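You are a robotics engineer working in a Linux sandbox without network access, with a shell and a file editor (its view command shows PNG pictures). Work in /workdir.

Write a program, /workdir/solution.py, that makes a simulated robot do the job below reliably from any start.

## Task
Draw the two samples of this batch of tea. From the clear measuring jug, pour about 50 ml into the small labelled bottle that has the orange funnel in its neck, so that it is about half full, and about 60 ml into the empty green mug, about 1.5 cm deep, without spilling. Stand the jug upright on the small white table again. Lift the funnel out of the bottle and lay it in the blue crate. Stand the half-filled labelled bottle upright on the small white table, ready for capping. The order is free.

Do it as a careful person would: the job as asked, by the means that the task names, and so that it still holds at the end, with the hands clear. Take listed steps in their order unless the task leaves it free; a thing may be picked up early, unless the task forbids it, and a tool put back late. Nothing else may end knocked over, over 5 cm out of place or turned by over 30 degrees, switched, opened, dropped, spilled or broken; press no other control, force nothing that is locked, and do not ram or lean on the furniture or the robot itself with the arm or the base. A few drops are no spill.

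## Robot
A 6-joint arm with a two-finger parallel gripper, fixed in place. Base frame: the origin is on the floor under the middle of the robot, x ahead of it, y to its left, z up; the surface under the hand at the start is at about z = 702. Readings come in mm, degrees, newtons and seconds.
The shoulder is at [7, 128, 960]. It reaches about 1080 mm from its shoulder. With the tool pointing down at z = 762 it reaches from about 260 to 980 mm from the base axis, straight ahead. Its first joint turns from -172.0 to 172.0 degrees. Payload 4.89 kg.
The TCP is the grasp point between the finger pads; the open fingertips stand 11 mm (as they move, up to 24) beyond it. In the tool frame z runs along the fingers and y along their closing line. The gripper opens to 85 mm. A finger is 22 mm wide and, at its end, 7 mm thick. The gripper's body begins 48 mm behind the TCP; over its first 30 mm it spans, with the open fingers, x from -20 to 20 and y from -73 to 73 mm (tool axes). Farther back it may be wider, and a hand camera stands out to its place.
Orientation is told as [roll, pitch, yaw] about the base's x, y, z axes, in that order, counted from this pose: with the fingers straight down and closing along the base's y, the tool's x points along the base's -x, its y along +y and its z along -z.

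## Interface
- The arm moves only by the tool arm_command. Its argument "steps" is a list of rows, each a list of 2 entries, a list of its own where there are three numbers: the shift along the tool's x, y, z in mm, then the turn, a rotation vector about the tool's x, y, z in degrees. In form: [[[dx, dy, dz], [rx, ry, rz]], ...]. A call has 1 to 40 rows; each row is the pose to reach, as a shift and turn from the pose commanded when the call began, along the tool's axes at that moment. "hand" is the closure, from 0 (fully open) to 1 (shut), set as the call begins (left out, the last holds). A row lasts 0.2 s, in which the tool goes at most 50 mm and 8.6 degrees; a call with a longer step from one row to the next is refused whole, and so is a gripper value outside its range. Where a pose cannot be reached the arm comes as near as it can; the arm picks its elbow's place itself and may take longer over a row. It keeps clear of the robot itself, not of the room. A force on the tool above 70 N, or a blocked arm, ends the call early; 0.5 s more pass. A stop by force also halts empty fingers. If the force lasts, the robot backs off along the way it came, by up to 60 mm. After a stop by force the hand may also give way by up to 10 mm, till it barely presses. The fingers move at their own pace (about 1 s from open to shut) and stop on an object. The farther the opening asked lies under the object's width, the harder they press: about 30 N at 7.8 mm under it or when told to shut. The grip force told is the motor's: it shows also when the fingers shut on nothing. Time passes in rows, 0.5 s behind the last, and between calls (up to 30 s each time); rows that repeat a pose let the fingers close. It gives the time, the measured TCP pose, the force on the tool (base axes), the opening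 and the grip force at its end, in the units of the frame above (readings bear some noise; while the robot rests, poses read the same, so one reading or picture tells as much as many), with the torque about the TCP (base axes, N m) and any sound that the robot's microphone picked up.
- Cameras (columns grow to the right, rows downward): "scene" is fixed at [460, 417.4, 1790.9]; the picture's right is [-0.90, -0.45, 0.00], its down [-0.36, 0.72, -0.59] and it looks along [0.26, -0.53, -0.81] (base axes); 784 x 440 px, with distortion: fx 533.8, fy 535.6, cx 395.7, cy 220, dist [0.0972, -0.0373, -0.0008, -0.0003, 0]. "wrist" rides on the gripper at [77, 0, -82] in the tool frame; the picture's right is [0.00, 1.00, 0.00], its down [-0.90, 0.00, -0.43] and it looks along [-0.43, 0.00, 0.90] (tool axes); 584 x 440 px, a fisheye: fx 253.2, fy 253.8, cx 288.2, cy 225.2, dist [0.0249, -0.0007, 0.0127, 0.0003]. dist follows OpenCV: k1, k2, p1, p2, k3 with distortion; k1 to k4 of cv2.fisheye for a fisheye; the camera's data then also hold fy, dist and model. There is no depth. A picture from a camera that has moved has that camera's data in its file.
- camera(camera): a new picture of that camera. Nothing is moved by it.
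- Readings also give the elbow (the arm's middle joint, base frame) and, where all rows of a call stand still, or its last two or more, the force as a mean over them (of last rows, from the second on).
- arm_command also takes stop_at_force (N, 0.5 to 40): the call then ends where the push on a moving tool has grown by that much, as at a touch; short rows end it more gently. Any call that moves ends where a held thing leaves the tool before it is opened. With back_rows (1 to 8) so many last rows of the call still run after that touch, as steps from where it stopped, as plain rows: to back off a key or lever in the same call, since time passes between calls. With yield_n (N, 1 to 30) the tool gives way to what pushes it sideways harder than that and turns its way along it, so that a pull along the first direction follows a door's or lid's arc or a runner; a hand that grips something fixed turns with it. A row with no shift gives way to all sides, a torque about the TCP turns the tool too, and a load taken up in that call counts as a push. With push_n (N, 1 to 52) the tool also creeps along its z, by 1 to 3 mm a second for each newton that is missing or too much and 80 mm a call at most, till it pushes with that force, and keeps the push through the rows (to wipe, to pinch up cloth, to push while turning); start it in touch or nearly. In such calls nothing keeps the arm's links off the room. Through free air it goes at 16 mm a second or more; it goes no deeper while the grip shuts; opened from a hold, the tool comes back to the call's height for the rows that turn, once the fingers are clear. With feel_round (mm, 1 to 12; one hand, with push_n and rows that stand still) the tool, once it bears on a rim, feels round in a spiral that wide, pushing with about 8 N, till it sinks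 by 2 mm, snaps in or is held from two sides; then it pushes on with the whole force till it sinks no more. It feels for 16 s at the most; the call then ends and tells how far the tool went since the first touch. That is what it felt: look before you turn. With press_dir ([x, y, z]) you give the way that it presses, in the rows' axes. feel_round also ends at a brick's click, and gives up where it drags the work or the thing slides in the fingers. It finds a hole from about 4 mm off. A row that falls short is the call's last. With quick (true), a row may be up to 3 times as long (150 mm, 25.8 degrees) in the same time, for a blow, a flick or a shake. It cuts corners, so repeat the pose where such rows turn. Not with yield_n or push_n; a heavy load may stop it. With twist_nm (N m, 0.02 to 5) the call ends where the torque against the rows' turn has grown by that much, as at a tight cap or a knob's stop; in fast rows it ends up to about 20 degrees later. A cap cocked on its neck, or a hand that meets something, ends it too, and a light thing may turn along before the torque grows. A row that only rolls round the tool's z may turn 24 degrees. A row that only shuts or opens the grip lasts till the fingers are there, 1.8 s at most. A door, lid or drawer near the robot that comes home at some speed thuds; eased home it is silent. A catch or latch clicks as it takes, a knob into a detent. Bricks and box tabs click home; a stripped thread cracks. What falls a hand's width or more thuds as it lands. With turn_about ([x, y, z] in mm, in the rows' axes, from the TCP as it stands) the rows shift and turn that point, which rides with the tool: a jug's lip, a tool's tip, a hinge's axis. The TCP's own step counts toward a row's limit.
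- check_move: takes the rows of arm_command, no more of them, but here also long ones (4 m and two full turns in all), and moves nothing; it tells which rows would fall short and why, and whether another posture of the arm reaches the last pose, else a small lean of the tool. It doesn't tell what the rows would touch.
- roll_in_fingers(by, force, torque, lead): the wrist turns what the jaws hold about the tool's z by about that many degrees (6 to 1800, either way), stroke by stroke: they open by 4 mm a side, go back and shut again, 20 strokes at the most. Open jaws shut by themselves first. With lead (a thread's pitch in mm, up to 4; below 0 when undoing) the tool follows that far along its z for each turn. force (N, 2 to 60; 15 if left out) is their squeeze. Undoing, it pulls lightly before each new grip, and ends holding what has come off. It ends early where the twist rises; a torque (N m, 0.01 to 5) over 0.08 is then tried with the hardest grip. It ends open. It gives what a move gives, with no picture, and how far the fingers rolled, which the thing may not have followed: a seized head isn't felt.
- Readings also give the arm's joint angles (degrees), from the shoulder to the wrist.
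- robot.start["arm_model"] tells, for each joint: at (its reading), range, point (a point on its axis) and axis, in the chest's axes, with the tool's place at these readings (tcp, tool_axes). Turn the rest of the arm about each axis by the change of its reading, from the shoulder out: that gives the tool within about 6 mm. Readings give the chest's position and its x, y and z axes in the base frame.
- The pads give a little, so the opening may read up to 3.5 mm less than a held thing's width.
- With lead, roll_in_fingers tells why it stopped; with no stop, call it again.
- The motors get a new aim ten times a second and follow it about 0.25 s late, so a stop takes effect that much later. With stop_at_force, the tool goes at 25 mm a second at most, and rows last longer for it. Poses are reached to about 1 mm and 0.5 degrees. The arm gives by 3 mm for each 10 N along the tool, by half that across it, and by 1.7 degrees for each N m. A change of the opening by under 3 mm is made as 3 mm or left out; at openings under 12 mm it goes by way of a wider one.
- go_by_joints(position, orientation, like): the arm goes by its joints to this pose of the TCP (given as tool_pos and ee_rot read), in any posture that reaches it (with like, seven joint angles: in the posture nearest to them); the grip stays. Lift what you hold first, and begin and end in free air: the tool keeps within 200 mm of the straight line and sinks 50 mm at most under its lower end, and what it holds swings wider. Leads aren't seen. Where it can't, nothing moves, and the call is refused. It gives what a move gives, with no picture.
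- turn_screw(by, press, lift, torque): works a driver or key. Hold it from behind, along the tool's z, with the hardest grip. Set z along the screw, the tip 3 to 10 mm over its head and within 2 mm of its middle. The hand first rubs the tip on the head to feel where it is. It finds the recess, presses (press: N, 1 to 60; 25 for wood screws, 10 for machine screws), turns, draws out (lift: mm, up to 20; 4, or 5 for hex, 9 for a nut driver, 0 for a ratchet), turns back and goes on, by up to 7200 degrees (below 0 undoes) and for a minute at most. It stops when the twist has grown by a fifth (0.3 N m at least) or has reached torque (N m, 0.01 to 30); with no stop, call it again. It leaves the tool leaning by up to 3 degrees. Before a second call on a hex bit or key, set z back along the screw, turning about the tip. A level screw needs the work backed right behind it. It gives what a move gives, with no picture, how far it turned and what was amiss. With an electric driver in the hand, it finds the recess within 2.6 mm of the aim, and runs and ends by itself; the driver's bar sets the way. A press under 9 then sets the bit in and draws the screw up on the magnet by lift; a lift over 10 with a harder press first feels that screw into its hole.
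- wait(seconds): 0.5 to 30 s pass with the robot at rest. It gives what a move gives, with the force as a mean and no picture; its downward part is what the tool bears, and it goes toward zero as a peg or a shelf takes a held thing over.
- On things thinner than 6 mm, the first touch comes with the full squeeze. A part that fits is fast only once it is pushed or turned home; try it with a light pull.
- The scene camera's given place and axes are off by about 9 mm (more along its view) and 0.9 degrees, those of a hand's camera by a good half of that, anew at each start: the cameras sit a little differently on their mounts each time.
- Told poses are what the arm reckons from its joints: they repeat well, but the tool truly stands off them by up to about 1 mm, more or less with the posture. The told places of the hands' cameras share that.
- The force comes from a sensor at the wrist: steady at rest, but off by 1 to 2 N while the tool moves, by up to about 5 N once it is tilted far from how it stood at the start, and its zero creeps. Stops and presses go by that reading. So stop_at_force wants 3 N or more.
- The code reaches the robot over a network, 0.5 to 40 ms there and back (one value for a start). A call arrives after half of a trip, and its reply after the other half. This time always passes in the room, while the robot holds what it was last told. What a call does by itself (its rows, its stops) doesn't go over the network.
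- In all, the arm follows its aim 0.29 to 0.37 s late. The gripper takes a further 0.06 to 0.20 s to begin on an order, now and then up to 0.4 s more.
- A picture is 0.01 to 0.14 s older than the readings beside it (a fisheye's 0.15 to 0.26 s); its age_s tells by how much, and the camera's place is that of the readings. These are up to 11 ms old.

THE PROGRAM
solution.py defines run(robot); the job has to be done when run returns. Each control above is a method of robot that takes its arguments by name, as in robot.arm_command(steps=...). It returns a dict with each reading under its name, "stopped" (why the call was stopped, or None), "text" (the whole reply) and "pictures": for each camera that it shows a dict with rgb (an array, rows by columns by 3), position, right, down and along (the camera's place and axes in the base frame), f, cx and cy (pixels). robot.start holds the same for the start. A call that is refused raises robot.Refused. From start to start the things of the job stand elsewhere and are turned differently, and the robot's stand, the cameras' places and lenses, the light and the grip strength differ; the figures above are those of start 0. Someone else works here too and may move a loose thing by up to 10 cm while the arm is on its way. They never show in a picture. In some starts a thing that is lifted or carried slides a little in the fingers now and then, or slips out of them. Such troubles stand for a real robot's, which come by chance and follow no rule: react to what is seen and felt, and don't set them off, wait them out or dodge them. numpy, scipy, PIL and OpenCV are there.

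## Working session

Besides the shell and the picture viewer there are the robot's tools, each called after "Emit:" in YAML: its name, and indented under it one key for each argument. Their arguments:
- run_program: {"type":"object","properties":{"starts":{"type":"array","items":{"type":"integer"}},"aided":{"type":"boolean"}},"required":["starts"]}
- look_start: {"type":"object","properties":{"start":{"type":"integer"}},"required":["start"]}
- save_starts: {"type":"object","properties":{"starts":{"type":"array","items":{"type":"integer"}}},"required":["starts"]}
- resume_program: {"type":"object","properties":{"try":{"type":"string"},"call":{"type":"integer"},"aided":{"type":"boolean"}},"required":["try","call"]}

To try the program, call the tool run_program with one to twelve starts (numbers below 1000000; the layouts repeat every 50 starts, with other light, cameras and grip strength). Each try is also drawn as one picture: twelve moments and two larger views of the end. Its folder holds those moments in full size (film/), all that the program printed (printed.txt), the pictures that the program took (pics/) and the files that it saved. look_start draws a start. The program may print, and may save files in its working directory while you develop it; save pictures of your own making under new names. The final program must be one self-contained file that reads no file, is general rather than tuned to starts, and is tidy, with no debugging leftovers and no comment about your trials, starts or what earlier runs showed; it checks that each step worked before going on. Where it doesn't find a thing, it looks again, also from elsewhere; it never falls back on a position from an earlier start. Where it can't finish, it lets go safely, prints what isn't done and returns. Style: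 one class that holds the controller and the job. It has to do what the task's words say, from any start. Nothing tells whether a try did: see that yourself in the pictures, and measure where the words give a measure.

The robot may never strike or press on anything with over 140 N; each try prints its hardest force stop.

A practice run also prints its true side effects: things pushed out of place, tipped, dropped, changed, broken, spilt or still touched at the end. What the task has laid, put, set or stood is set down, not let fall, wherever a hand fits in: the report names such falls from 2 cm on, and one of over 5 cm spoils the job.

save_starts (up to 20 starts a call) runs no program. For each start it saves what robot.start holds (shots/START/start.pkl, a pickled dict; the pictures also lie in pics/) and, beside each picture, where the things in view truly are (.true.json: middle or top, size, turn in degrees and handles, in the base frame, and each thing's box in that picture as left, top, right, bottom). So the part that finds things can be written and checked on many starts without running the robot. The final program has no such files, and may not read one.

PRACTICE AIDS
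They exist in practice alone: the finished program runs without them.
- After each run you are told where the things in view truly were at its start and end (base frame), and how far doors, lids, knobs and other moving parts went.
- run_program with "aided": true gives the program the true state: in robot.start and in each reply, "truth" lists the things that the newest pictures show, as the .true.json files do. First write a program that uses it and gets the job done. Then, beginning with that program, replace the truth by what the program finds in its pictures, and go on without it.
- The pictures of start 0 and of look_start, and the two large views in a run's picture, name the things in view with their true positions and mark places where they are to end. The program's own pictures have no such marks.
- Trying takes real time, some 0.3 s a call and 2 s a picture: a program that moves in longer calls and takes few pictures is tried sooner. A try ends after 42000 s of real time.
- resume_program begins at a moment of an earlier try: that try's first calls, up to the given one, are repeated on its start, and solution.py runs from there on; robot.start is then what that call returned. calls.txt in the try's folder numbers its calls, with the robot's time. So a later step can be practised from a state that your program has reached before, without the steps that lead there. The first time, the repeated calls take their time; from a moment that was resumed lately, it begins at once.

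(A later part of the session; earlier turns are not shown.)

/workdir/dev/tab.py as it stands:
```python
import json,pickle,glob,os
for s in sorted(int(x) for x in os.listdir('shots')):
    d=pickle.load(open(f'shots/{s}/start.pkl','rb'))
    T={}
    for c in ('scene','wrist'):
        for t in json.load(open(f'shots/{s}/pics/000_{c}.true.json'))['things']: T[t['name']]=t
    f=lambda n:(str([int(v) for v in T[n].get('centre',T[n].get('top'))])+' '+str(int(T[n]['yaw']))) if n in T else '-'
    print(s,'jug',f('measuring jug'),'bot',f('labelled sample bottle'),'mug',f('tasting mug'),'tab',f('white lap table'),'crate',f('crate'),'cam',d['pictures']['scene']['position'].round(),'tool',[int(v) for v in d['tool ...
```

```bash
cd /workdir && ls && cat src/a_head.py
```

```text
dev
pics
runs
shots
solution.py
src
start0
"""Draws two samples of tea from a measuring jug, then clears the funnel away and stands the bottle ready.

Lengths are in mm, angles in degrees, volumes in ml. A pose is a pair (position, axes) in the base frame.
"""
from types import SimpleNamespace

import cv2
import numpy as np
from scipy.ndimage import map_coordinates
from scipy.optimize import least_squares
from scipy.spatial.transform import Rotation

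UP = np.array([0.0, 0.0, 1.0])
TOOL_DOWN = np.diag([-1.0, 1.0, -1.0])

# Sizes of the things; heights count from a thing's own foot.
BENCH_Z = 702.0
SHELF_HEIGHT = 247.0                       # the small white table
JUG_HEIGHT, JUG_RIM, JUG_LIP = 120.0, 49.0, 56.0
JUG_BORE, JUG_TAPER, JUG_FLOOR = 37.0, 0.078, 2.0
HANDLE_HALF = 11.5
HANDLE_LINE = np.array([(50, 111), (70, 111), (80, 108), (87, 100), (90, 87), (88, 72), (82, 39)], float)
MUG_HEIGHT, MUG_RIM = 95.0, 37.5
FUNNEL_SEAT, FUNNEL_RIM, FUNNEL_LENGTH = 151.0, 37.5, 74.0
BOTTLE_HEIGHT, BOTTLE_RADIUS = 108.0, 19.5
CRATE_HEIGHT, CRATE_FLOOR, CRATE_HALF = 85.0, 12.0, np.array([135.0, 100.0])


# ---------------------------------------------------------------- geometry

def turn(vector):
    return Rotation.from_rotvec(np.asarray(vector, float), degrees=True).as_matrix()


def turn_between(a, b):
    """Rotation vector, in the axes a, that takes a to b."""
    return Rotation.from_matrix(a.T @ b).as_rotvec(degrees=True)


def way(heading):
    a = np.radians(heading)
    return np.stack([np.cos(a), np.sin(a), np.zeros_like(a)], -1)


def bearing(vector):
    return float(np.degrees(np.arctan2(vector[1], vector[0])))


def wrap(angle):
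    return (angle + 180.0) % 360.0 - 180.0


def at_height(point, z):
    return np.array([point[0], point[1], z], float)


def apart(a, b):
    return float(np.hypot(a[0] - b[0], a[1] - b[1]))


def tool_axes(heading, lean):
    """Tool with its camera side toward the heading and its fingers leaning that way from straight down."""
    return turn([0, 0, heading]) @ turn([0, -lean, 0]) @ np.diag([1.0, -1.0, -1.0])


def jug_axes(heading, tilt=0.0):
    """Jug with its spout (its x) toward the heading, tipped forward."""
    return turn([0, 0, heading]) @ turn([0, tilt, 0])


def level_volume(depth):
    def cube(z):
        return (JUG_BORE + JUG_TAPER * z) ** 3
    return np.pi * (cube(depth) - cube(JUG_FLOOR)) / (3 * JUG_TAPER) / 1000


def brim_tilt(volume):
    """Tilt at which that much tea just reaches the lip."""
    tilts = np.arange(5.0, 80.0, 0.5)
    t = np.radians(tilts)[:, None]
    z = np.arange(JUG_FLOOR + 0.25, JUG_HEIGHT, 0.5)
    r = JUG_BORE + JUG_TAPER * z
    c = np.clip(((z - JUG_HEIGHT) / np.tan(t) + JUG_LIP - 1) / r, -1, 1)
    held = (r * r * (np.arccos(c) - c * np.sqrt(1 - c * c))).sum(1) * 0.5 / 1000
    return float(np.interp(-volume, -held, tilts))


# ---------------------------------------------------------------- pictures

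def make_view(picture, mount):
    """A fisheye picture with its camera; mount corrects the told camera place (shift, turn)."""
    u, _, v = np.linalg.svd(np.column_stack([picture["right"], picture["down"], picture["along"]]))
    axes = u @ v
    return SimpleNamespace(
        rgb=picture["rgb"], origin=np.asarray(picture["position"], float) + axes @ mount[:3],
        axes=axes @ turn(mount[3:6]), focal=np.array([picture["f"], picture["fy"]]),
        middle=np.array([picture["cx"], picture["cy"]]), dist=np.asarray(picture["dist"], float)[:4])


def project(view, points):
    q = (np.asarray(points, float) - view.origin) @ view.axes
    r = np.hypot(q[..., 0], q[..., 1]) + 1e-9
    t = np.arctan2(r, q[..., 2])
    k, s = view.dist, np.minimum(t, 1.3) ** 2
    t = t * (1 + s * (k[0] + s * (k[1] + s * (k[2] + s * k[3]))))
    return q[..., :2] * (t / r)[..., None] * view.focal + view.middle


def onto_height(view, pixels, z):
    """Where the rays through these pixels meet a level plane."""
    flat = (np.asarray(pixels, float).reshape(-1, 1, 2) - view.middle) / view.focal
    flat = cv2.fisheye.undistortPoints(flat, np.eye(3), view.dist).reshape(-1, 2)
    rays = np.column_stack([flat, np.ones(len(flat))]) @ view.axes.T
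    return view.origin + rays * ((z - view.origin[2]) / rays[:, 2])[:, None]


def in_sight(view, pixels):
    """Pixels inside the lens's circle and clear of the gripper."""
    u, v = pixels[..., 0], pixels[..., 1]
    across = np.abs(u - view.middle[0])
    lens = np.hypot(across, v - view.middle[1]) < 278
    return lens & (v > 3) & ((v < 255) | ((across < 55) & (v < 370)) | (v < 255 + 0.9 * (across - 135)) & (v < 300))


def plan_view(view, z, centre, half, step, image=None):
    """The picture laid flat on a level plane: image[row, column] shows grid[row, column]."""
    xs, ys = (np.arange(c - h, c + h, step) for c, h in zip(centre[:2], np.broadcast_to(half, 2)))
    grid = np.stack([*np.meshgrid(xs, ys), np.full((len(ys), len(xs)), z)], -1)
    pixels = project(view, grid).astype(np.float32)
    flat = cv2.remap(view.rgb if image is None else image, pixels[..., 0], pixels[..., 1], cv2.INTER_LINEAR)
    return flat, grid, in_sight(view, pixels)


def smooth(image, sigma=0.8):
    return cv2.GaussianBlur(image.astype(np.float32), (0, 0), sigma)


def sample(image, pixels):
    return map_coordinates(image, [pixels[..., 1], pixels[..., 0]], order=1, mode="nearest")


def ramp(value, low, high):
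    return np.clip((value - low) / (high - low), 0, 1)


def paleness(view):
    return smooth(view.rgb.min(2))


def orangeness(view):
    r, g, b = np.moveaxis(smooth(view.rgb), 2, 0)
    hue = (g - b) / np.maximum(r - b, 1)
    return ramp((r - b) / (r + 10), 0.35, 0.6) * ramp(hue, 0.08, 0.2) * ramp(-hue, -0.8, -0.62) * ramp(r, 25, 50)


def blueness(view):
    r, g, b = np.moveaxis(smooth(view.rgb), 2, 0)
    return ramp((b - r) / (b + 8), 0.28, 0.42) * ramp((b - g) / (b + 8), 0.12, 0.25)


def redness(view):
    r, g, b = np.moveaxis(smooth(view.rgb), 2, 0)
    return ramp((r - g) / (r + 10), 0.12, 0.35)


def circle(radius, first=0.0, last=360.0, count=72):
    return radius * way(np.linspace(first, last, count, endpoint=False))


def outward(pixels):
    """Unit normals of a convex curve."""
    along = np.gradient(pixels, axis=0)
    normals = np.column_stack([along[:, 1], -along[:, 0]]) / np.linalg.norm(along, axis=1)[:, None]
    return normals * np.sign(((pixels - pixels.mean(0)) * normals).sum())


def nearest_edges(image, pixels, normals, reach):
    """The steepest fall of the image along each normal: its pixel and its strength."""
    offsets = np.arange(-reach - 1, reach + 1.01, 0.5)
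    profile = sample(image, pixels[:, None] + normals[:, None] * offsets[None, :, None])
    fall = profile[:, :-3] - profile[:, 3:]
    i, rows = np.clip(fall.argmax(1), 1, fall.shape[1] - 2), np.arange(len(fall))
    a, b, c = fall[rows, i - 1], fall[rows, i], fall[rows, i + 1]
    shift = offsets[i] + 0.75 + 0.5 * np.clip(0.5 * (a - c) / np.minimum(a - 2 * b + c, -1e-6), -1, 1)
    return pixels + normals * shift[:, None], b


def fit_curve(view, image, curve, guess, reaches, stiffness=0.0, usable=None):
    """Moves curve(x) onto the edge where the image falls outward. Gives x and the share of the curve that fits."""
    x = guess = np.asarray(guess, float)
    share = 0.0
    for reach in reaches:
        pixels = project(view, curve(x))
        normals = outward(pixels)
        edges, strength = nearest_edges(image, pixels, normals, reach)
        seen = usable(view, pixels) if usable else np.ones(len(pixels), bool)
        if seen.sum() < 12:
            return x, 0.0
        weight = seen * np.sqrt(np.clip(strength / max(np.percentile(strength[seen], 60), 1e-6), 0, 1))

        def miss(y):
            return ((project(view, curve(y)) - edges) * normals).sum(1)

        x = least_squares(lambda y: np.r_[miss(y) * weight, (y - guess) * stiffness], x,
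                          loss="cauchy", f_scale=max(0.4, reach / 5), max_nfev=15).x
        share = float(((np.abs(miss(x)) < 0.8) & (weight > 0.4)).mean())
    return x, share


def find_discs(view, image, z, radius, centre, half, quantile=0.3, count=1):
    """Level discs at height z that stand out of the image nearly all round, as (contrast, middle), best first."""
    step = 3.0
    flat, grid, seen = plan_view(view, z, centre, np.add(half, radius + 9), step, image)
    flat, seen = smooth(flat, 0.6), seen.astype(np.float32)

    def shifted(source, offset):
        move = np.array([[1, 0, -offset[0] / step], [0, 1, -offset[1] / step]])
        return cv2.warpAffine(source, move, source.shape[::-1])

    contrast = [(shifted(flat, d * (radius - 4)) - shifted(flat, d * (radius + 5))) * shifted(seen, d * (radius + 5))
                for d in circle(1.0, count=20)]
    score = np.sort(contrast, axis=0)[int(quantile * len(contrast))] * 0.75 + np.mean(contrast, axis=0) * 0.25
    found = []
    for _ in range(count):
        row, column = np.unravel_index(score.argmax(), score.shape)
        found.append((float(score[row, column]), grid[row, column]))
        cv2.circle(score, (int(column), int(row)), int(radius / step), 0, -1)
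    return found


def calibrate(pictures):
    """The wrist camera's true mount and the bench's height, from the cloth's pattern in several pictures."""
    x, step, patch = np.zeros(7), 2.0, 26
    for slack in (18, 5):
        views = [make_view(p, x) for p in pictures]
        flats = [plan_view(v, BENCH_Z + x[6], (500, -50), (360, 520), step) for v in views]
        grid, matches = flats[0][1], []
        textures = [smooth(f[0], 0.7) - smooth(f[0], 8) for f in flats]
        for i, j in zip(*np.triu_indices(len(views), 1)):
            both = cv2.erode((flats[i][2] & flats[j][2]).astype(np.uint8), np.ones((2 * patch,) * 2))
            edge, pairs = patch + slack, []
            for r in range(edge, both.shape[0] - edge, 30):
                for c in range(edge, both.shape[1] - edge, 30):
                    if not both[r, c]:
                        continue
                    score = cv2.matchTemplate(textures[j][r - edge:r + edge + 1, c - edge:c + edge + 1],
                                              textures[i][r - patch:r + patch + 1, c - patch:c + patch + 1],
                                              cv2.TM_CCOEFF_NORMED)
                    _, best, _, (u, v) = cv2.minMaxLoc(score)
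                    if best > 0.6 and 0 < min(u, v) and max(u, v) < 2 * slack:
                        sub = [0.5 * (a - b) / (a - 2 * best + b - 1e-9)
                               for a, b in (score[v, [u - 1, u + 1]], score[[v - 1, v + 1], u])]
                        pairs.append([grid[r, c], grid[r, c] + step * np.r_[np.add(sub, (u, v)) - slack, 0]])
            if pairs:
                pairs = np.array(pairs)
                matches.append((i, j, project(views[i], pairs[:, 0]), project(views[j], pairs[:, 1])))
        if sum(len(m[2]) for m in matches) < 30:
            return None

        def miss(y):
            vs, z = [make_view(p, y) for p in pictures], BENCH_Z + y[6]
            gaps = [(onto_height(vs[i], a, z) - onto_height(vs[j], b, z))[:, :2].ravel() for i, j, a, b in matches]
            return np.concatenate(gaps + [y * [0.1, 0.1, 0.1, 0.5, 0.5, 0.5, 0.3]])

        x = least_squares(miss, x, loss="soft_l1", f_scale=0.7, x_scale=[5, 5, 5, 0.5, 0.5, 0.5, 5]).x
    return x[:6], BENCH_Z + x[6]
```

```bash
cd /workdir && cat dev/lib.py dev/jug.py dev/pour.py dev/t1.py dev/e7.py dev/mk.sh dev/show.py; ls dev runs; nproc
```

```text
import numpy as np, cv2, json, pickle
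from scipy.spatial.transform import Rotation as Rot
R0=np.diag([-1.,1,-1])
def rpy2R(e): return Rot.from_euler('xyz',e,degrees=True).as_matrix()@R0
def R2rpy(R): return Rot.from_matrix(R@R0).as_euler('xyz',degrees=True)
def rv(v): return Rot.from_rotvec(np.asarray(v,float),degrees=True).as_matrix()
def unit(v): v=np.asarray(v,float); return v/np.linalg.norm(v)
def frame(z,x):
    z=unit(z); x=np.asarray(x,float); x=unit(x-z*(x@z)); return np.column_stack([x,np.cross(z,x),z])
CAMP=np.array([77.,0,-82]); CAMZ=unit([-0.4336,0,0.9011])
def lookpose(cam,target,xhint):
    F=frame(np.asarray(target,float)-cam,xhint)
    C=frame(CAMZ,[1,0,0])
    R=F@C.T
    return np.asarray(cam,float)-R@CAMP,R
class Arm:
    def __init__(s,robot):
        s.r=robot; s.take(robot.start); s.sync()
    def take(s,d):
        s.d=d; s.mp=np.array(d['tool_pos'],float); s.mR=rpy2R(d['ee_rot']); return d
    def sync(s): s.p,s.R=s.mp.copy(),s.mR.copy()
    def rows(s,poses):
        return [[(s.R.T@(p-s.p)).tolist(),Rot.from_matrix(s.R.T@R).as_rotvec(degrees=True).tolist()] for p,R in poses]
    def line(s,p,R,v=40,w=7):
        p0=s.p; Ra=s.R
        p=np.asarray(p,float); r=Rot.from_matrix(Ra.T@R).as_rotvec(degrees=True)
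        n=int(max(1,np.ceil(np.linalg.norm(p-p0)/v),np.ceil(np.linalg.norm(r)/w)))
        return [(p0+(p-p0)*k/n,Ra@rv(r*k/n)) for k in range(1,n+1)]
    def run(s,poses,**k):
        for i in range(0,len(poses),40):
            part=poses[i:i+40]
            d=s.take(s.r.arm_command(steps=s.rows(part),**k)); s.p,s.R=part[-1]
            if d['stopped'] or np.linalg.norm(s.p-s.mp)>4: print('STOP',(d['stopped'] or d['text'].split('elbow')[1])[:150]); s.sync(); break
        return d
    def go(s,p,R=None,v=40,w=7,**k):
        return s.run(s.line(p,s.R if R is None else R,v,w),**k)
    def grip(s,w,n=6): return s.take(s.r.arm_command(steps=[[[0,0,0],[0,0,0]]]*n,hand=float(np.clip(1-w/85,0,1))))
    def pic(s,name,cam='wrist'):
        d=s.r.camera(camera=cam); p=d['pictures'][cam]; s.truth=d.get('truth')
        pickle.dump(dict(p,tool_p=s.mp,tool_R=s.mR,truth=d.get('truth'),clock=s.d['clock']),open(name+'.pkl','wb')); return p
    def th(s,n,d=None):
        for t in (d or s.r.start)['truth']:
            if t['name']==n: return t
import sys; sys.path.insert(0,'/workdir/dev')
from cam import *
from lib import *
from scipy.ndimage import map_coordinates
from scipy.optimize import least_squares
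def samp(g,uv): return map_coordinates(g,[uv[...,1],uv[...,0]],order=1,mode='nearest')
def white(c,s=0.7): return cv2.GaussianBlur(c.rgb.min(2).astype(np.float32),(0,0),s)
def normals(uv):
    t=np.gradient(uv,axis=0); n=np.stack([t[:,1],-t[:,0]],1); n/=np.linalg.norm(n,axis=1)[:,None]
    return n*np.sign(((uv-uv.mean(0))*n).sum())
def edges(g,uv,n,w,sign):
    o=np.arange(-w,w+.01,.5); pr=samp(g,uv[:,None]+n[:,None]*o[None,:,None]); d=sign*(pr[:,3:]-pr[:,:-3]); oo=(o[3:]+o[:-3])/2
    i=np.clip(d.argmax(1),1,d.shape[1]-2); k=np.arange(len(i)); a,b,c=d[k,i-1],d[k,i],d[k,i+1]
    off=oo[i]+.5*np.clip(.5*(a-c)/np.minimum(a-2*b+c,-1e-6),-1,1)
    return uv+n*off[:,None],b
def fit_rim(c,top,Q,free=True):
    g=white(c); an=np.radians(np.linspace(32,328,120)); ring=np.stack([49*np.cos(an),49*np.sin(an),0*an],1)
    x=np.zeros(5)
    pose=lambda x:(top+Q@x[:3],Q@rv([x[3],x[4],0]))
    for w in (12,6,3,2):
        t,R=pose(x); uv=c.proj(t+ring@R.T); n=normals(uv); e,s=edges(g,uv,n,w,-1); ok=s>np.percentile(s,25)
        def f(x):
            t,R=pose(x); return np.r_[((c.proj(t+ring@R.T)-e)*n).sum(1)[ok],x[3:]*(0.01 if free else 100)]
        r=least_squares(f,x,loss='soft_l1',f_scale=.3); x=r.x
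    return *pose(x),x,np.median(np.abs(r.fun)),e[ok]
RIN=lambda z:37+.078*z
def shore(top,R,h,an):
    # horizontal plane through the point of the axis at height h
    a=R[2]; k=a[0]*np.cos(an)+a[1]*np.sin(an); z=(h*a[2]-37*k)/(a[2]+.078*k); r=RIN(z)
    return top+np.stack([r*np.cos(an),r*np.sin(an),z-120],1)@R.T,z
def level(c,top,R):
    g=white(c); an=np.radians(np.linspace(-140,140,100)); hs=np.arange(25,100,.25); sc=[]
    for h in hs:
        uv=c.proj(shore(top,R,h,an)[0]); n=normals(uv); sc.append(np.median(samp(g,uv+n*1.5)-samp(g,uv-n*1.5)))
    h=hs[np.argmax(sc)]; x=np.array([h,0,0.])
    for w in (5,2.5):
        P=lambda x:c.proj(shore(top,R,x[0],an)[0]+R@[x[1],x[2],0])
        uv=P(x); n=normals(uv); e,s=edges(g,uv,n,w,1); ok=s>np.percentile(s,20)
        r=least_squares(lambda x:((P(x)-e)*n).sum(1)[ok],x,loss='soft_l1',f_scale=.3); x=r.x
    r1=least_squares(lambda y:((P([y[0],0,0])-e)*n).sum(1)[ok],[h],loss='soft_l1',f_scale=.3)
    return r1.x[0],np.median(np.abs(r1.fun)),x,np.median(np.abs(r.fun)),e[ok]
def vol(h): return np.pi*(RIN(h)**3-RIN(2)**3)/(3*.078)/1000
def nominal(c,lean=35,r=67,z=97):
    l=np.radians(lean); t=np.array([np.sin(l),0,-np.cos(l)]); gR=frame(t,[1,0,0]); Q=c.p['tool_R']@gR.T
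    return c.p['tool_p']+Q@[r,0,120-z],Q
if __name__=='__main__':
    ims=[]
    for f in sys.argv[1:]:
        c=load(f); top,Q=nominal(c); 
        for free in (True,False):
            t,R,x,e,E=fit_rim(c,top,Q,free); h,e1,y,e2,E2=level(c,t,R)
            print(f[-14:],x.round(2),round(e,2),'h',round(h,2),round(e1,2),'V',round(vol(h),1),'free',y.round(2),round(e2,2),round(vol(y[0]),1))
        im=cv2.resize(c.rgb[:,:,::-1],None,fx=2,fy=2,interpolation=cv2.INTER_CUBIC)
        for p in np.vstack([E,E2]): cv2.circle(im,tuple(int(v) for v in (p*2+.5).round()),1,(0,255,255),-1)
        ims.append(im[:560,320:880])
    cv2.imwrite('/workdir/pics/a.png',np.hstack(ims[:3]))
Z=np.array([0,0,1.])
def Vinv(v):
    t=np.arange(20,75,.5); return float(np.interp(-v,[-V(x) for x in t],t))
class Ex(Arm):
    def take_jug(a):
        j=a.th('measuring jug'); J=np.array(j['centre']); yaw=j['yaw']
        u=np.array([np.cos(np.radians(yaw)),np.sin(np.radians(yaw)),0]); C=np.array([J[0],J[1],949.])+u*18.5
        lean=35; t=u*np.sin(np.radians(lean))-Z*np.cos(np.radians(lean)); R=frame(t,u); P=C-u*65+Z*97
        a.go(np.array([640,J[1],1200.]),frame(t,-u)@rv([0,0,60]),v=48,w=8.4); a.go(a.p,R,w=23,hand=.45)
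        a.go(P-t*60,R); a.go(P-u*8,R,v=15); a.grip(28,3); a.go(P,R,v=3); a.grip(0,4)
        a.go(P+Z*30,v=8); a.go(a.p-u*170,v=20)
    def pose(a,L,yaw,th):
        l=np.radians(35); gR=frame([np.sin(l),0,-np.cos(l)],[1,0,0]); gp=np.array([-68-56,0,-23.])
        Q=rv([0,0,yaw])@rv([0,th,0]); return np.asarray(L,float)+Q@gp,Q@gR
    def meas(a,tag,t=1.5):
        a.take(a.r.wait(seconds=t)); p=a.pic(tag); c=Cam(dict(p,tool_p=a.mp,tool_R=a.mR)); top,Q=nominal(c); top=top+Q@[0,0,4]
        t,R,x,e,E=fit_rim(c,top,Q); h,e1,y,e2,E2=level(c,t,R); print(tag,a.d['clock'],x.round(1),'V',round(vol(h),1),round(e,2),round(e1,2)); return vol(h)
    def pour(a,T,py,d,hz,amount,over,rate,hold,back=8,tag=''):
        e=np.array([np.cos(np.radians(py)),np.sin(np.radians(py)),0]); L=np.asarray(T,float)-e*d+Z*hz
        a.go(*a.pose(L+Z*125,py,0),v=20,w=3); v0=a.meas(tag+'up0')
        t0=Vinv(v0)-7; t1=Vinv(v0-amount)+over
        a.go(*a.pose(L+Z*25,py,t0-6),v=10,w=2); a.go(*a.pose(L+Z*4,py,t0),v=5,w=1.5); a.take(a.r.wait(seconds=1)); a.pic(tag+'pre')
        n=int(np.ceil((t1-t0)/rate/.2)); ths=list(np.linspace(t0,t1,n+1)[1:])+[t1]*int(round(hold/.2)); t2=t0-3
        m=int(np.ceil((t1-t2)/back)); ths+=list(np.linspace(t1,t2,m+1)[1:])
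        a.run([a.pose(L+Z*max(0,(t0+4-th)),py,th) for th in ths]); a.pic(tag+'post'); a.take(a.r.wait(seconds=2)); a.pic(tag+'post2')
        a.go(*a.pose(L+Z*25,py,t0-6),v=10,w=2); a.go(*a.pose(L+Z*125,py,0),v=12,w=2.5); v1=a.meas(tag+'up1'); print('POURED',round(v0-v1,1),'angles',round(t0,1),round(t1,1))
import sys,pickle,glob,time; sys.path.insert(0,'/workdir/src')
from a_head import *
L=lambda f:pickle.load(open(f,'rb'))
def tr(p,n):
    for t in p['truth']:
        if t['name']==n: return t
M={}
for d in sorted(glob.glob('/workdir/runs/012_*')):
    P={n:L(f'{d}/{n}.pkl') for n in ('v0','v1','v2','v3','jug','jug2','tab','fun')}
    t=time.time(); m,z=calibrate([P[n] for n in ('v1','v2','v3')]); t=time.time()-t; M[d]=m
    F=np.array(tr(P['v0'],'small orange funnel')['centre']); mu=tr(P['v0'],'tasting mug'); MU=np.array(mu['centre'])-way(mu['yaw'])*19
    o=''
    for n in ('v1','v2','v3','fun'):
        v=make_view(P[n],m)
        for img,zz,r,T in ((orangeness(v),853,37.5,F),(paleness(v)/100,797,37.5,MU)):
            (s,c),(s2,_)=find_discs(v,img,zz,r,(560,-50),(350,450),count=2)
            x,sh=fit_curve(v,img,lambda x:at_height(x,zz)+circle(x[2]),[c[0],c[1],r],(4,2),usable=in_sight)
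            e=x[:2]-T[:2]; o+=(' |%4.1f %4.1f r%.1f'%(*e,x[2]) if np.abs(e).max()<15 else ' |  miss')+' %.2f/%.2f'%(s,s2)
        if n in('v2','fun'): o+='\n'
    print(d[-6:],m.round(1),round(z,1),round(t,1)); print(o,end='')
pickle.dump(M,open('/workdir/dev/mounts.pkl','wb'))
Z=np.array([0,0,1.])
def hd(h): return np.array([np.cos(np.radians(h)),np.sin(np.radians(h)),0])
def ori(h,l): return frame(hd(h)*np.sin(np.radians(l))-Z*np.cos(np.radians(l)),hd(h))
def run(robot):
    a=Arm(robot); st=[180,0]
    def mv(p,h,l):
        p=np.array(p,float); n=int(max(np.linalg.norm(p-a.p)/45,np.hypot(h-st[0],l-st[1])/7,1))+1
        a.run([(a.p+(p-a.p)*k/n,ori(st[0]+(h-st[0])*k/n,st[1]+(l-st[1])*k/n)) for k in range(1,n+1)]+[(p,ori(h,l))]); st[:]=h,l
        for t in a.d['truth']:
            o=a.th(t['name'])
            if o and t['name'] in ('measuring jug','tasting mug','small orange funnel','crate') and np.abs(np.subtract(o.get('centre',o.get('top')),t.get('centre',t.get('top')))).max()>3: print('MOVED',a.d['clock'],t['name'],t.get('centre',t.get('top')),t['yaw'])
    pickle.dump(dict(robot.start['pictures']['wrist'],tool_p=a.mp,tool_R=a.mR,truth=robot.start['truth']),open('v0.pkl','wb'))
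    j=a.th('measuring jug'); C=np.array([*j['centre'][:2],949])+hd(j['yaw'])*18.5
    mv([480,-150,1060],180,12); a.pic('v1')
    mv([540,-120,1060],100,10); a.pic('v2')
    mv([620,30,1150],20,38); a.pic('v3')
    mv(C-hd(15)*115+Z*185,15,40); a.pic('jug')
    mv(C-hd(15)*95+Z*150,15,35); a.pic('jug2')
    T=np.array([C[0]-130,j['centre'][1]-330,1150]); mv(T,0,40); a.pic('tab')
    F=np.array(a.th('small orange funnel')['centre'])
    mv(F+[0,0,250],90,10); mv(F+[-30,0,130],180,-20); a.pic('fun')
#!/bin/bash
# concatenates the dev helpers and an experiment into solution.py
cd /workdir
{ cat dev/lib.py dev/cam.py; sed -n '/^from scipy.ndimage/,/^if __name__/p' dev/jug.py | grep -v '^if __name__'; sed -n '1,/^if __name__/p' dev/vol.py | grep -v '^if __name__'; cat "$@"; } > solution.py
date
import sys,pickle,cv2,numpy as np
# show.py out scale cols crop(x0,y0,x1,y1|-) files
out=sys.argv[1]; sc=float(sys.argv[2]); cols=int(sys.argv[3]); crop=sys.argv[4]
ims=[]
for f in sys.argv[5:]:
    im=pickle.load(open(f,'rb'))['rgb'][:,:,::-1].copy() if f.endswith('pkl') else cv2.imread(f)
    if crop!='-':
        x0,y0,x1,y1=map(int,crop.split(',')); im=im[y0:y1,x0:x1]
    im=cv2.resize(im,None,fx=sc,fy=sc,interpolation=cv2.INTER_CUBIC)
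    cv2.putText(im,'/'.join(f.split('/')[-3:])[-28:],(3,14),0,0.45,(0,255,255),1); ims.append(im)
h=max(i.shape[0] for i in ims); w=max(i.shape[1] for i in ims)
ims=[cv2.copyMakeBorder(i,0,h-i.shape[0],0,w-i.shape[1],0) for i in ims]
while len(ims)%cols: ims.append(ims[0]*0)
cv2.imwrite(out,np.vstack([np.hstack(ims[i:i+cols]) for i in range(0,len(ims),cols)]))
dev:
cam.py
e1.py
e2.py
e3.py
e4.py
e5.py
e6.py
e7.py
g1.py
g2.py
jug.py
kin.py
lib.py
mk.sh
mont.py
pour.py
show.py
t1.py
tab.py
vol.py

runs:
002_start1
004_start0
004_start17
005_start4
005_start5
006_start0
007_start0
008_start0
009_start3
010_start0
011_start0
011_start1
011_start2
011_start9
012_start1038
012_start11
012_start15
012_start17
012_start25
012_start26
012_start27
012_start33
012_start36
012_start5
012_start7
012_start8
2
```

```bash
cd /workdir && python3 dev/tab.py; python3 dev/show.py pics/a.png 0.85 4 - runs/012_start15/{v0,v1,v2,v3,jug,jug2,tab,fun}.pkl runs/012_start5/{v0,v1,v2,v3,jug,jug2,tab,fun}.pkl
```

```text
0 jug [907, 81, 1009] 10 bot [570, -100, 756] -90 mug [439, 35, 749] 146 tab [965, -100, 949] -90 crate [503, -442, 714] 62 cam [ 460.  417. 1791.] tool [384, 278, 1209] [-0.0, -0.1, 960.0]
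1 jug [907, 81, 1009] 10 bot [570, -100, 756] -90 mug [349, -39, 749] 109 tab [965, -100, 949] -90 crate [526, -325, 714] -86 cam [  674. -1011.  1952.] tool [446, -159, 1263] [-0.1, 0.1, 960.0]
2 jug [907, 131, 1009] 10 bot [570, -50, 756] -90 mug [306, 158, 749] 54 tab [965, -50, 949] -90 crate [368, -170, 714] 70 cam [ 140.  537. 1616.] tool [376, -343, 1213] [-0.2, -0.0, 960.0]
3 jug [907, 81, 1009] 10 bot [570, -100, 756] -90 mug [534, 55, 749] -72 tab [965, -100, 949] -90 crate [304, -443, 714] 102 cam [ 621.  832. 1838.] tool [275, -346, 1176] [-0.0, -0.1, 959.9]
4 jug [907, 181, 1009] 10 bot [570, 0, 756] -90 mug [534, 163, 749] 46 tab [965, 0, 949] -90 crate [450, -351, 714] -74 cam [ 674.  602. 1604.] tool [458, -27, 1222] [-0.0, -0.0, 960.1]
5 jug [879, 186, 1009] 180 bot [570, 0, 756] -90 mug [406, 217, 749] -74 tab [965, 0, 949] -90 crate [584, -262, 714] 19 cam [ 260. -866. 1926.] tool [446, -158, 1243] [0.1, 0.2, 960.1]
6 jug [907, 181, 1009] 10 bot [570, 0, 756] -90 mug [555, 220, 749] -96 tab [965, 0, 949] -90 crate [399, -191, 714] 95 cam [ 819. -718. 1622.] tool [482, -113, 1228] [-0.0, -0.1, 960.0]
7 jug [907, 131, 1009] 10 bot [570, -50, 756] -90 mug [742, 187, 749] -170 tab [965, -50, 949] -90 crate [556, -428, 714] 56 cam [ 791.  429. 1761.] tool [343, 181, 1204] [0.2, 0.1, 960.0]
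8 jug [957, 81, 1009] 10 bot [620, -100, 756] -90 mug [727, 108, 749] -169 tab [1015, -100, 949] -90 crate [358, -302, 714] -53 cam [ 883. -767. 1721.] tool [548, -184, 1192] [-0.1, 0.1, 959.9]
9 jug [907, 131, 1009] 10 bot [570, -50, 756] -90 mug [465, 150, 749] -29 tab [965, -50, 949] -90 crate [391, -375, 714] -69 cam [ 651.  637. 2047.] tool [557, 63, 1184] [0.1, -0.1, 960.0]
10 jug [907, 131, 1009] 10 bot [570, -50, 756] -90 mug [403, 71, 749] 124 tab [965, -50, 949] -90 crate [565, -410, 714] 50 cam [ 577. -922. 1605.] tool [411, 146, 1187] [-0.1, -0.2, 960.1]
11 jug [907, 181, 1009] 10 bot [570, 0, 756] -90 mug [594, 233, 749] 81 tab - crate [601, -214, 714] -98 cam [ 577.  714. 1462.] tool [469, 70, 1257] [-0.0, -0.0, 960.1]
12 jug [907, 181, 1009] 10 bot [570, 0, 756] -90 mug [612, 223, 749] 107 tab [965, 0, 949] -90 crate [442, -379, 714] -22 cam [ 583. -760. 1710.] tool [520, -130, 1223] [0.0, 0.0, 960.0]
13 jug [907, 81, 1009] 10 bot [570, -100, 756] -90 mug [382, 0, 749] 85 tab [965, -100, 949] -90 crate [374, -508, 714] 74 cam [ 649.  590. 1488.] tool [472, 37, 1253] [-0.2, 0.1, 960.0]
14 jug [957, 181, 1009] 10 bot [620, 0, 756] -90 mug [645, 186, 749] -135 tab [1015, 0, 949] -90 crate [519, -469, 714] 30 cam [ 516. -727. 1772.] tool [490, 126, 1223] [0.0, 0.0, 960.0]
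15 jug [957, 81, 1009] 10 bot [620, -100, 756] -90 mug [751, 100, 749] 29 tab [1015, -100, 949] -90 crate [388, -208, 714] -163 cam [ 867.  722. 1518.] tool [434, -352, 1213] [0.1, -0.3, 960.0]
16 jug [957, 131, 1009] 10 bot [620, -50, 756] -90 mug [350, 87, 749] -120 tab [1015, -50, 949] -90 crate [639, -324, 714] 159 cam [ 576.  467. 1779.] tool [461, -108, 1272] [0.1, -0.1, 960.0]
17 jug [874, 146, 1009] 179 bot [570, -50, 756] -90 mug [342, -18, 749] -108 tab [965, -50, 949] -90 crate [515, -359, 714] 7 cam [ 679.  452. 1726.] tool [452, 143, 1257] [-0.0, -0.0, 959.9]
18 jug [957, 81, 1009] 10 bot [620, -100, 756] -90 mug [456, 96, 749] 117 tab [1015, -100, 949] -90 crate [541, -478, 714] -179 cam [  809. -1009.  2033.] tool [465, 88, 1262] [-0.0, 0.0, 960.1]
19 jug [907, 131, 1009] 10 bot [570, -50, 756] -90 mug [327, 112, 749] -50 tab [965, -50, 949] -90 crate [362, -390, 714] -74 cam [ 787. -782. 1718.] tool [498, 255, 1177] [-0.2, 0.1, 959.9]
20 jug [907, 131, 1009] 10 bot [570, -50, 756] -90 mug [634, 166, 749] 131 tab [965, -50, 949] -90 crate [372, -187, 714] -84 cam [ 640. -794. 1625.] tool [384, -277, 1269] [0.0, -0.1, 959.9]
21 jug [957, 131, 1009] 10 bot [620, -50, 756] -90 mug [452, -37, 749] 84 tab [1015, -50, 949] -90 crate [462, -313, 714] -19 cam [ 779. -979. 1952.] tool [433, -192, 1272] [0.1, -0.0, 960.2]
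22 jug [957, 131, 1009] 10 bot [620, -50, 756] -90 mug [417, 71, 749] -64 tab [1015, -50, 949] -90 crate [413, -244, 714] -73 cam [ 984. -746. 1629.] tool [474, 17, 1275] [0.1, 0.0, 960.2]
23 jug [907, 181, 1009] 10 bot [570, 0, 756] -90 mug [571, 159, 749] -112 tab [965, 0, 949] -90 crate [417, -318, 714] -158 cam [ 913. -628. 1739.] tool [488, 275, 1175] [0.1, 0.0, 960.1]
24 jug [907, 131, 1009] 10 bot [570, -50, 756] -90 mug [616, 79, 749] 134 tab [965, -50, 949] -90 crate [403, -271, 714] -62 cam [ 437. -938. 1971.] tool [431, -358, 1240] [0.1, -0.0, 959.9]
25 jug [909, 132, 1009] -179 bot [570, -50, 756] -90 mug [478, 154, 749] 64 tab [965, -50, 949] -90 crate [384, -206, 714] -99 cam [ 800.  669. 1618.] tool [530, -184, 1206] [0.3, 0.0, 960.0]
26 jug [957, 181, 1009] 10 bot [620, 0, 756] -90 mug [763, 78, 749] 114 tab [1015, 0, 949] -90 crate [473, -390, 714] -107 cam [ 864.  607. 2061.] tool [455, -283, 1213] [0.0, 0.1, 960.1]
27 jug [907, 131, 1009] 10 bot [570, -50, 756] -90 mug [421, -38, 749] 171 tab [956, -51, 932] -90 crate [428, -396, 714] 139 cam [ 676. -787. 1722.] tool [612, 1, 1169] [0.0, 0.1, 960.1]
28 jug [907, 131, 1009] 10 bot [570, -50, 756] -90 mug [550, 170, 749] -149 tab - crate [598, -301, 714] 44 cam [ 590.  649. 1465.] tool [464, -96, 1277] [-0.1, -0.2, 960.1]
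29 jug [907, 81, 1009] 10 bot [570, -100, 756] -90 mug [347, 8, 749] -174 tab - crate [317, -290, 714] -149 cam [ 847.  626. 1564.] tool [478, -291, 1224] [0.1, 0.1, 959.8]
30 jug [907, 131, 1009] 10 bot [570, -50, 756] -90 mug [578, 183, 749] 10 tab [965, -50, 949] -90 crate [544, -364, 714] 134 cam [ 845. -694. 1703.] tool [460, 63, 1202] [0.1, 0.1, 960.0]
31 jug [907, 81, 1009] 10 bot [570, -100, 756] -90 mug [619, 32, 749] 171 tab [965, -100, 949] -90 crate [424, -560, 714] -92 cam [ 829. -925. 1688.] tool [474, -8, 1273] [-0.1, -0.0, 959.9]
32 jug [907, 131, 1009] 10 bot [570, -50, 756] -90 mug [367, 120, 749] 81 tab [965, -50, 949] -90 crate [297, -325, 714] 91 cam [  996. -1129.  1787.] tool [425, 117, 1198] [0.2, 0.1, 960.2]
33 jug [907, 131, 1009] 10 bot [570, -50, 756] -90 mug [282, 93, 749] 159 tab [965, -50, 949] -90 crate [365, -384, 714] -96 cam [ 689.  613. 1593.] tool [526, -191, 1197] [-0.1, -0.1, 960.2]
34 jug [907, 181, 1009] 10 bot [570, 0, 756] -90 mug [620, 147, 749] -141 tab [965, 0, 949] -90 crate [408, -340, 714] -53 cam [ 602. -750. 1720.] tool [504, -244, 1204] [0.1, -0.0, 960.2]
35 jug [907, 131, 1009] 10 bot [570, -50, 756] -90 mug [381, 171, 749] -1 tab [965, -50, 949] -90 crate [294, -349, 714] 141 cam [ -10. -995. 1867.] tool [528, 98, 1230] [0.1, -0.2, 960.1]
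36 jug [957, 81, 1009] 10 bot [620, -100, 756] -90 mug [825, 91, 749] -45 tab [1015, -100, 949] -90 crate [594, -545, 714] -5 cam [ 898. -788. 1744.] tool [420, -325, 1251] [0.0, -0.2, 959.9]
37 jug [907, 131, 1009] 10 bot [570, -50, 756] -90 mug [527, 66, 749] -99 tab [965, -50, 949] -90 crate [578, -430, 714] 70 cam [ 770. -874. 1602.] tool [438, 118, 1219] [-0.0, 0.2, 959.9]
38 jug [907, 131, 1009] 10 bot [570, -50, 756] -90 mug [703, 143, 749] 112 tab [965, -50, 949] -90 crate [528, -395, 714] -112 cam [ 386. -812. 1732.] tool [319, 220, 1267] [0.0, -0.1, 960.0]
39 jug [907, 81, 1009] 10 bot [570, -100, 756] -90 mug [507, 123, 749] 62 tab [965, -100, 949] -90 crate [422, -375, 714] 5 cam [ 568. -798. 1672.] tool [489, -18, 1243] [-0.0, 0.1, 960.0]
```

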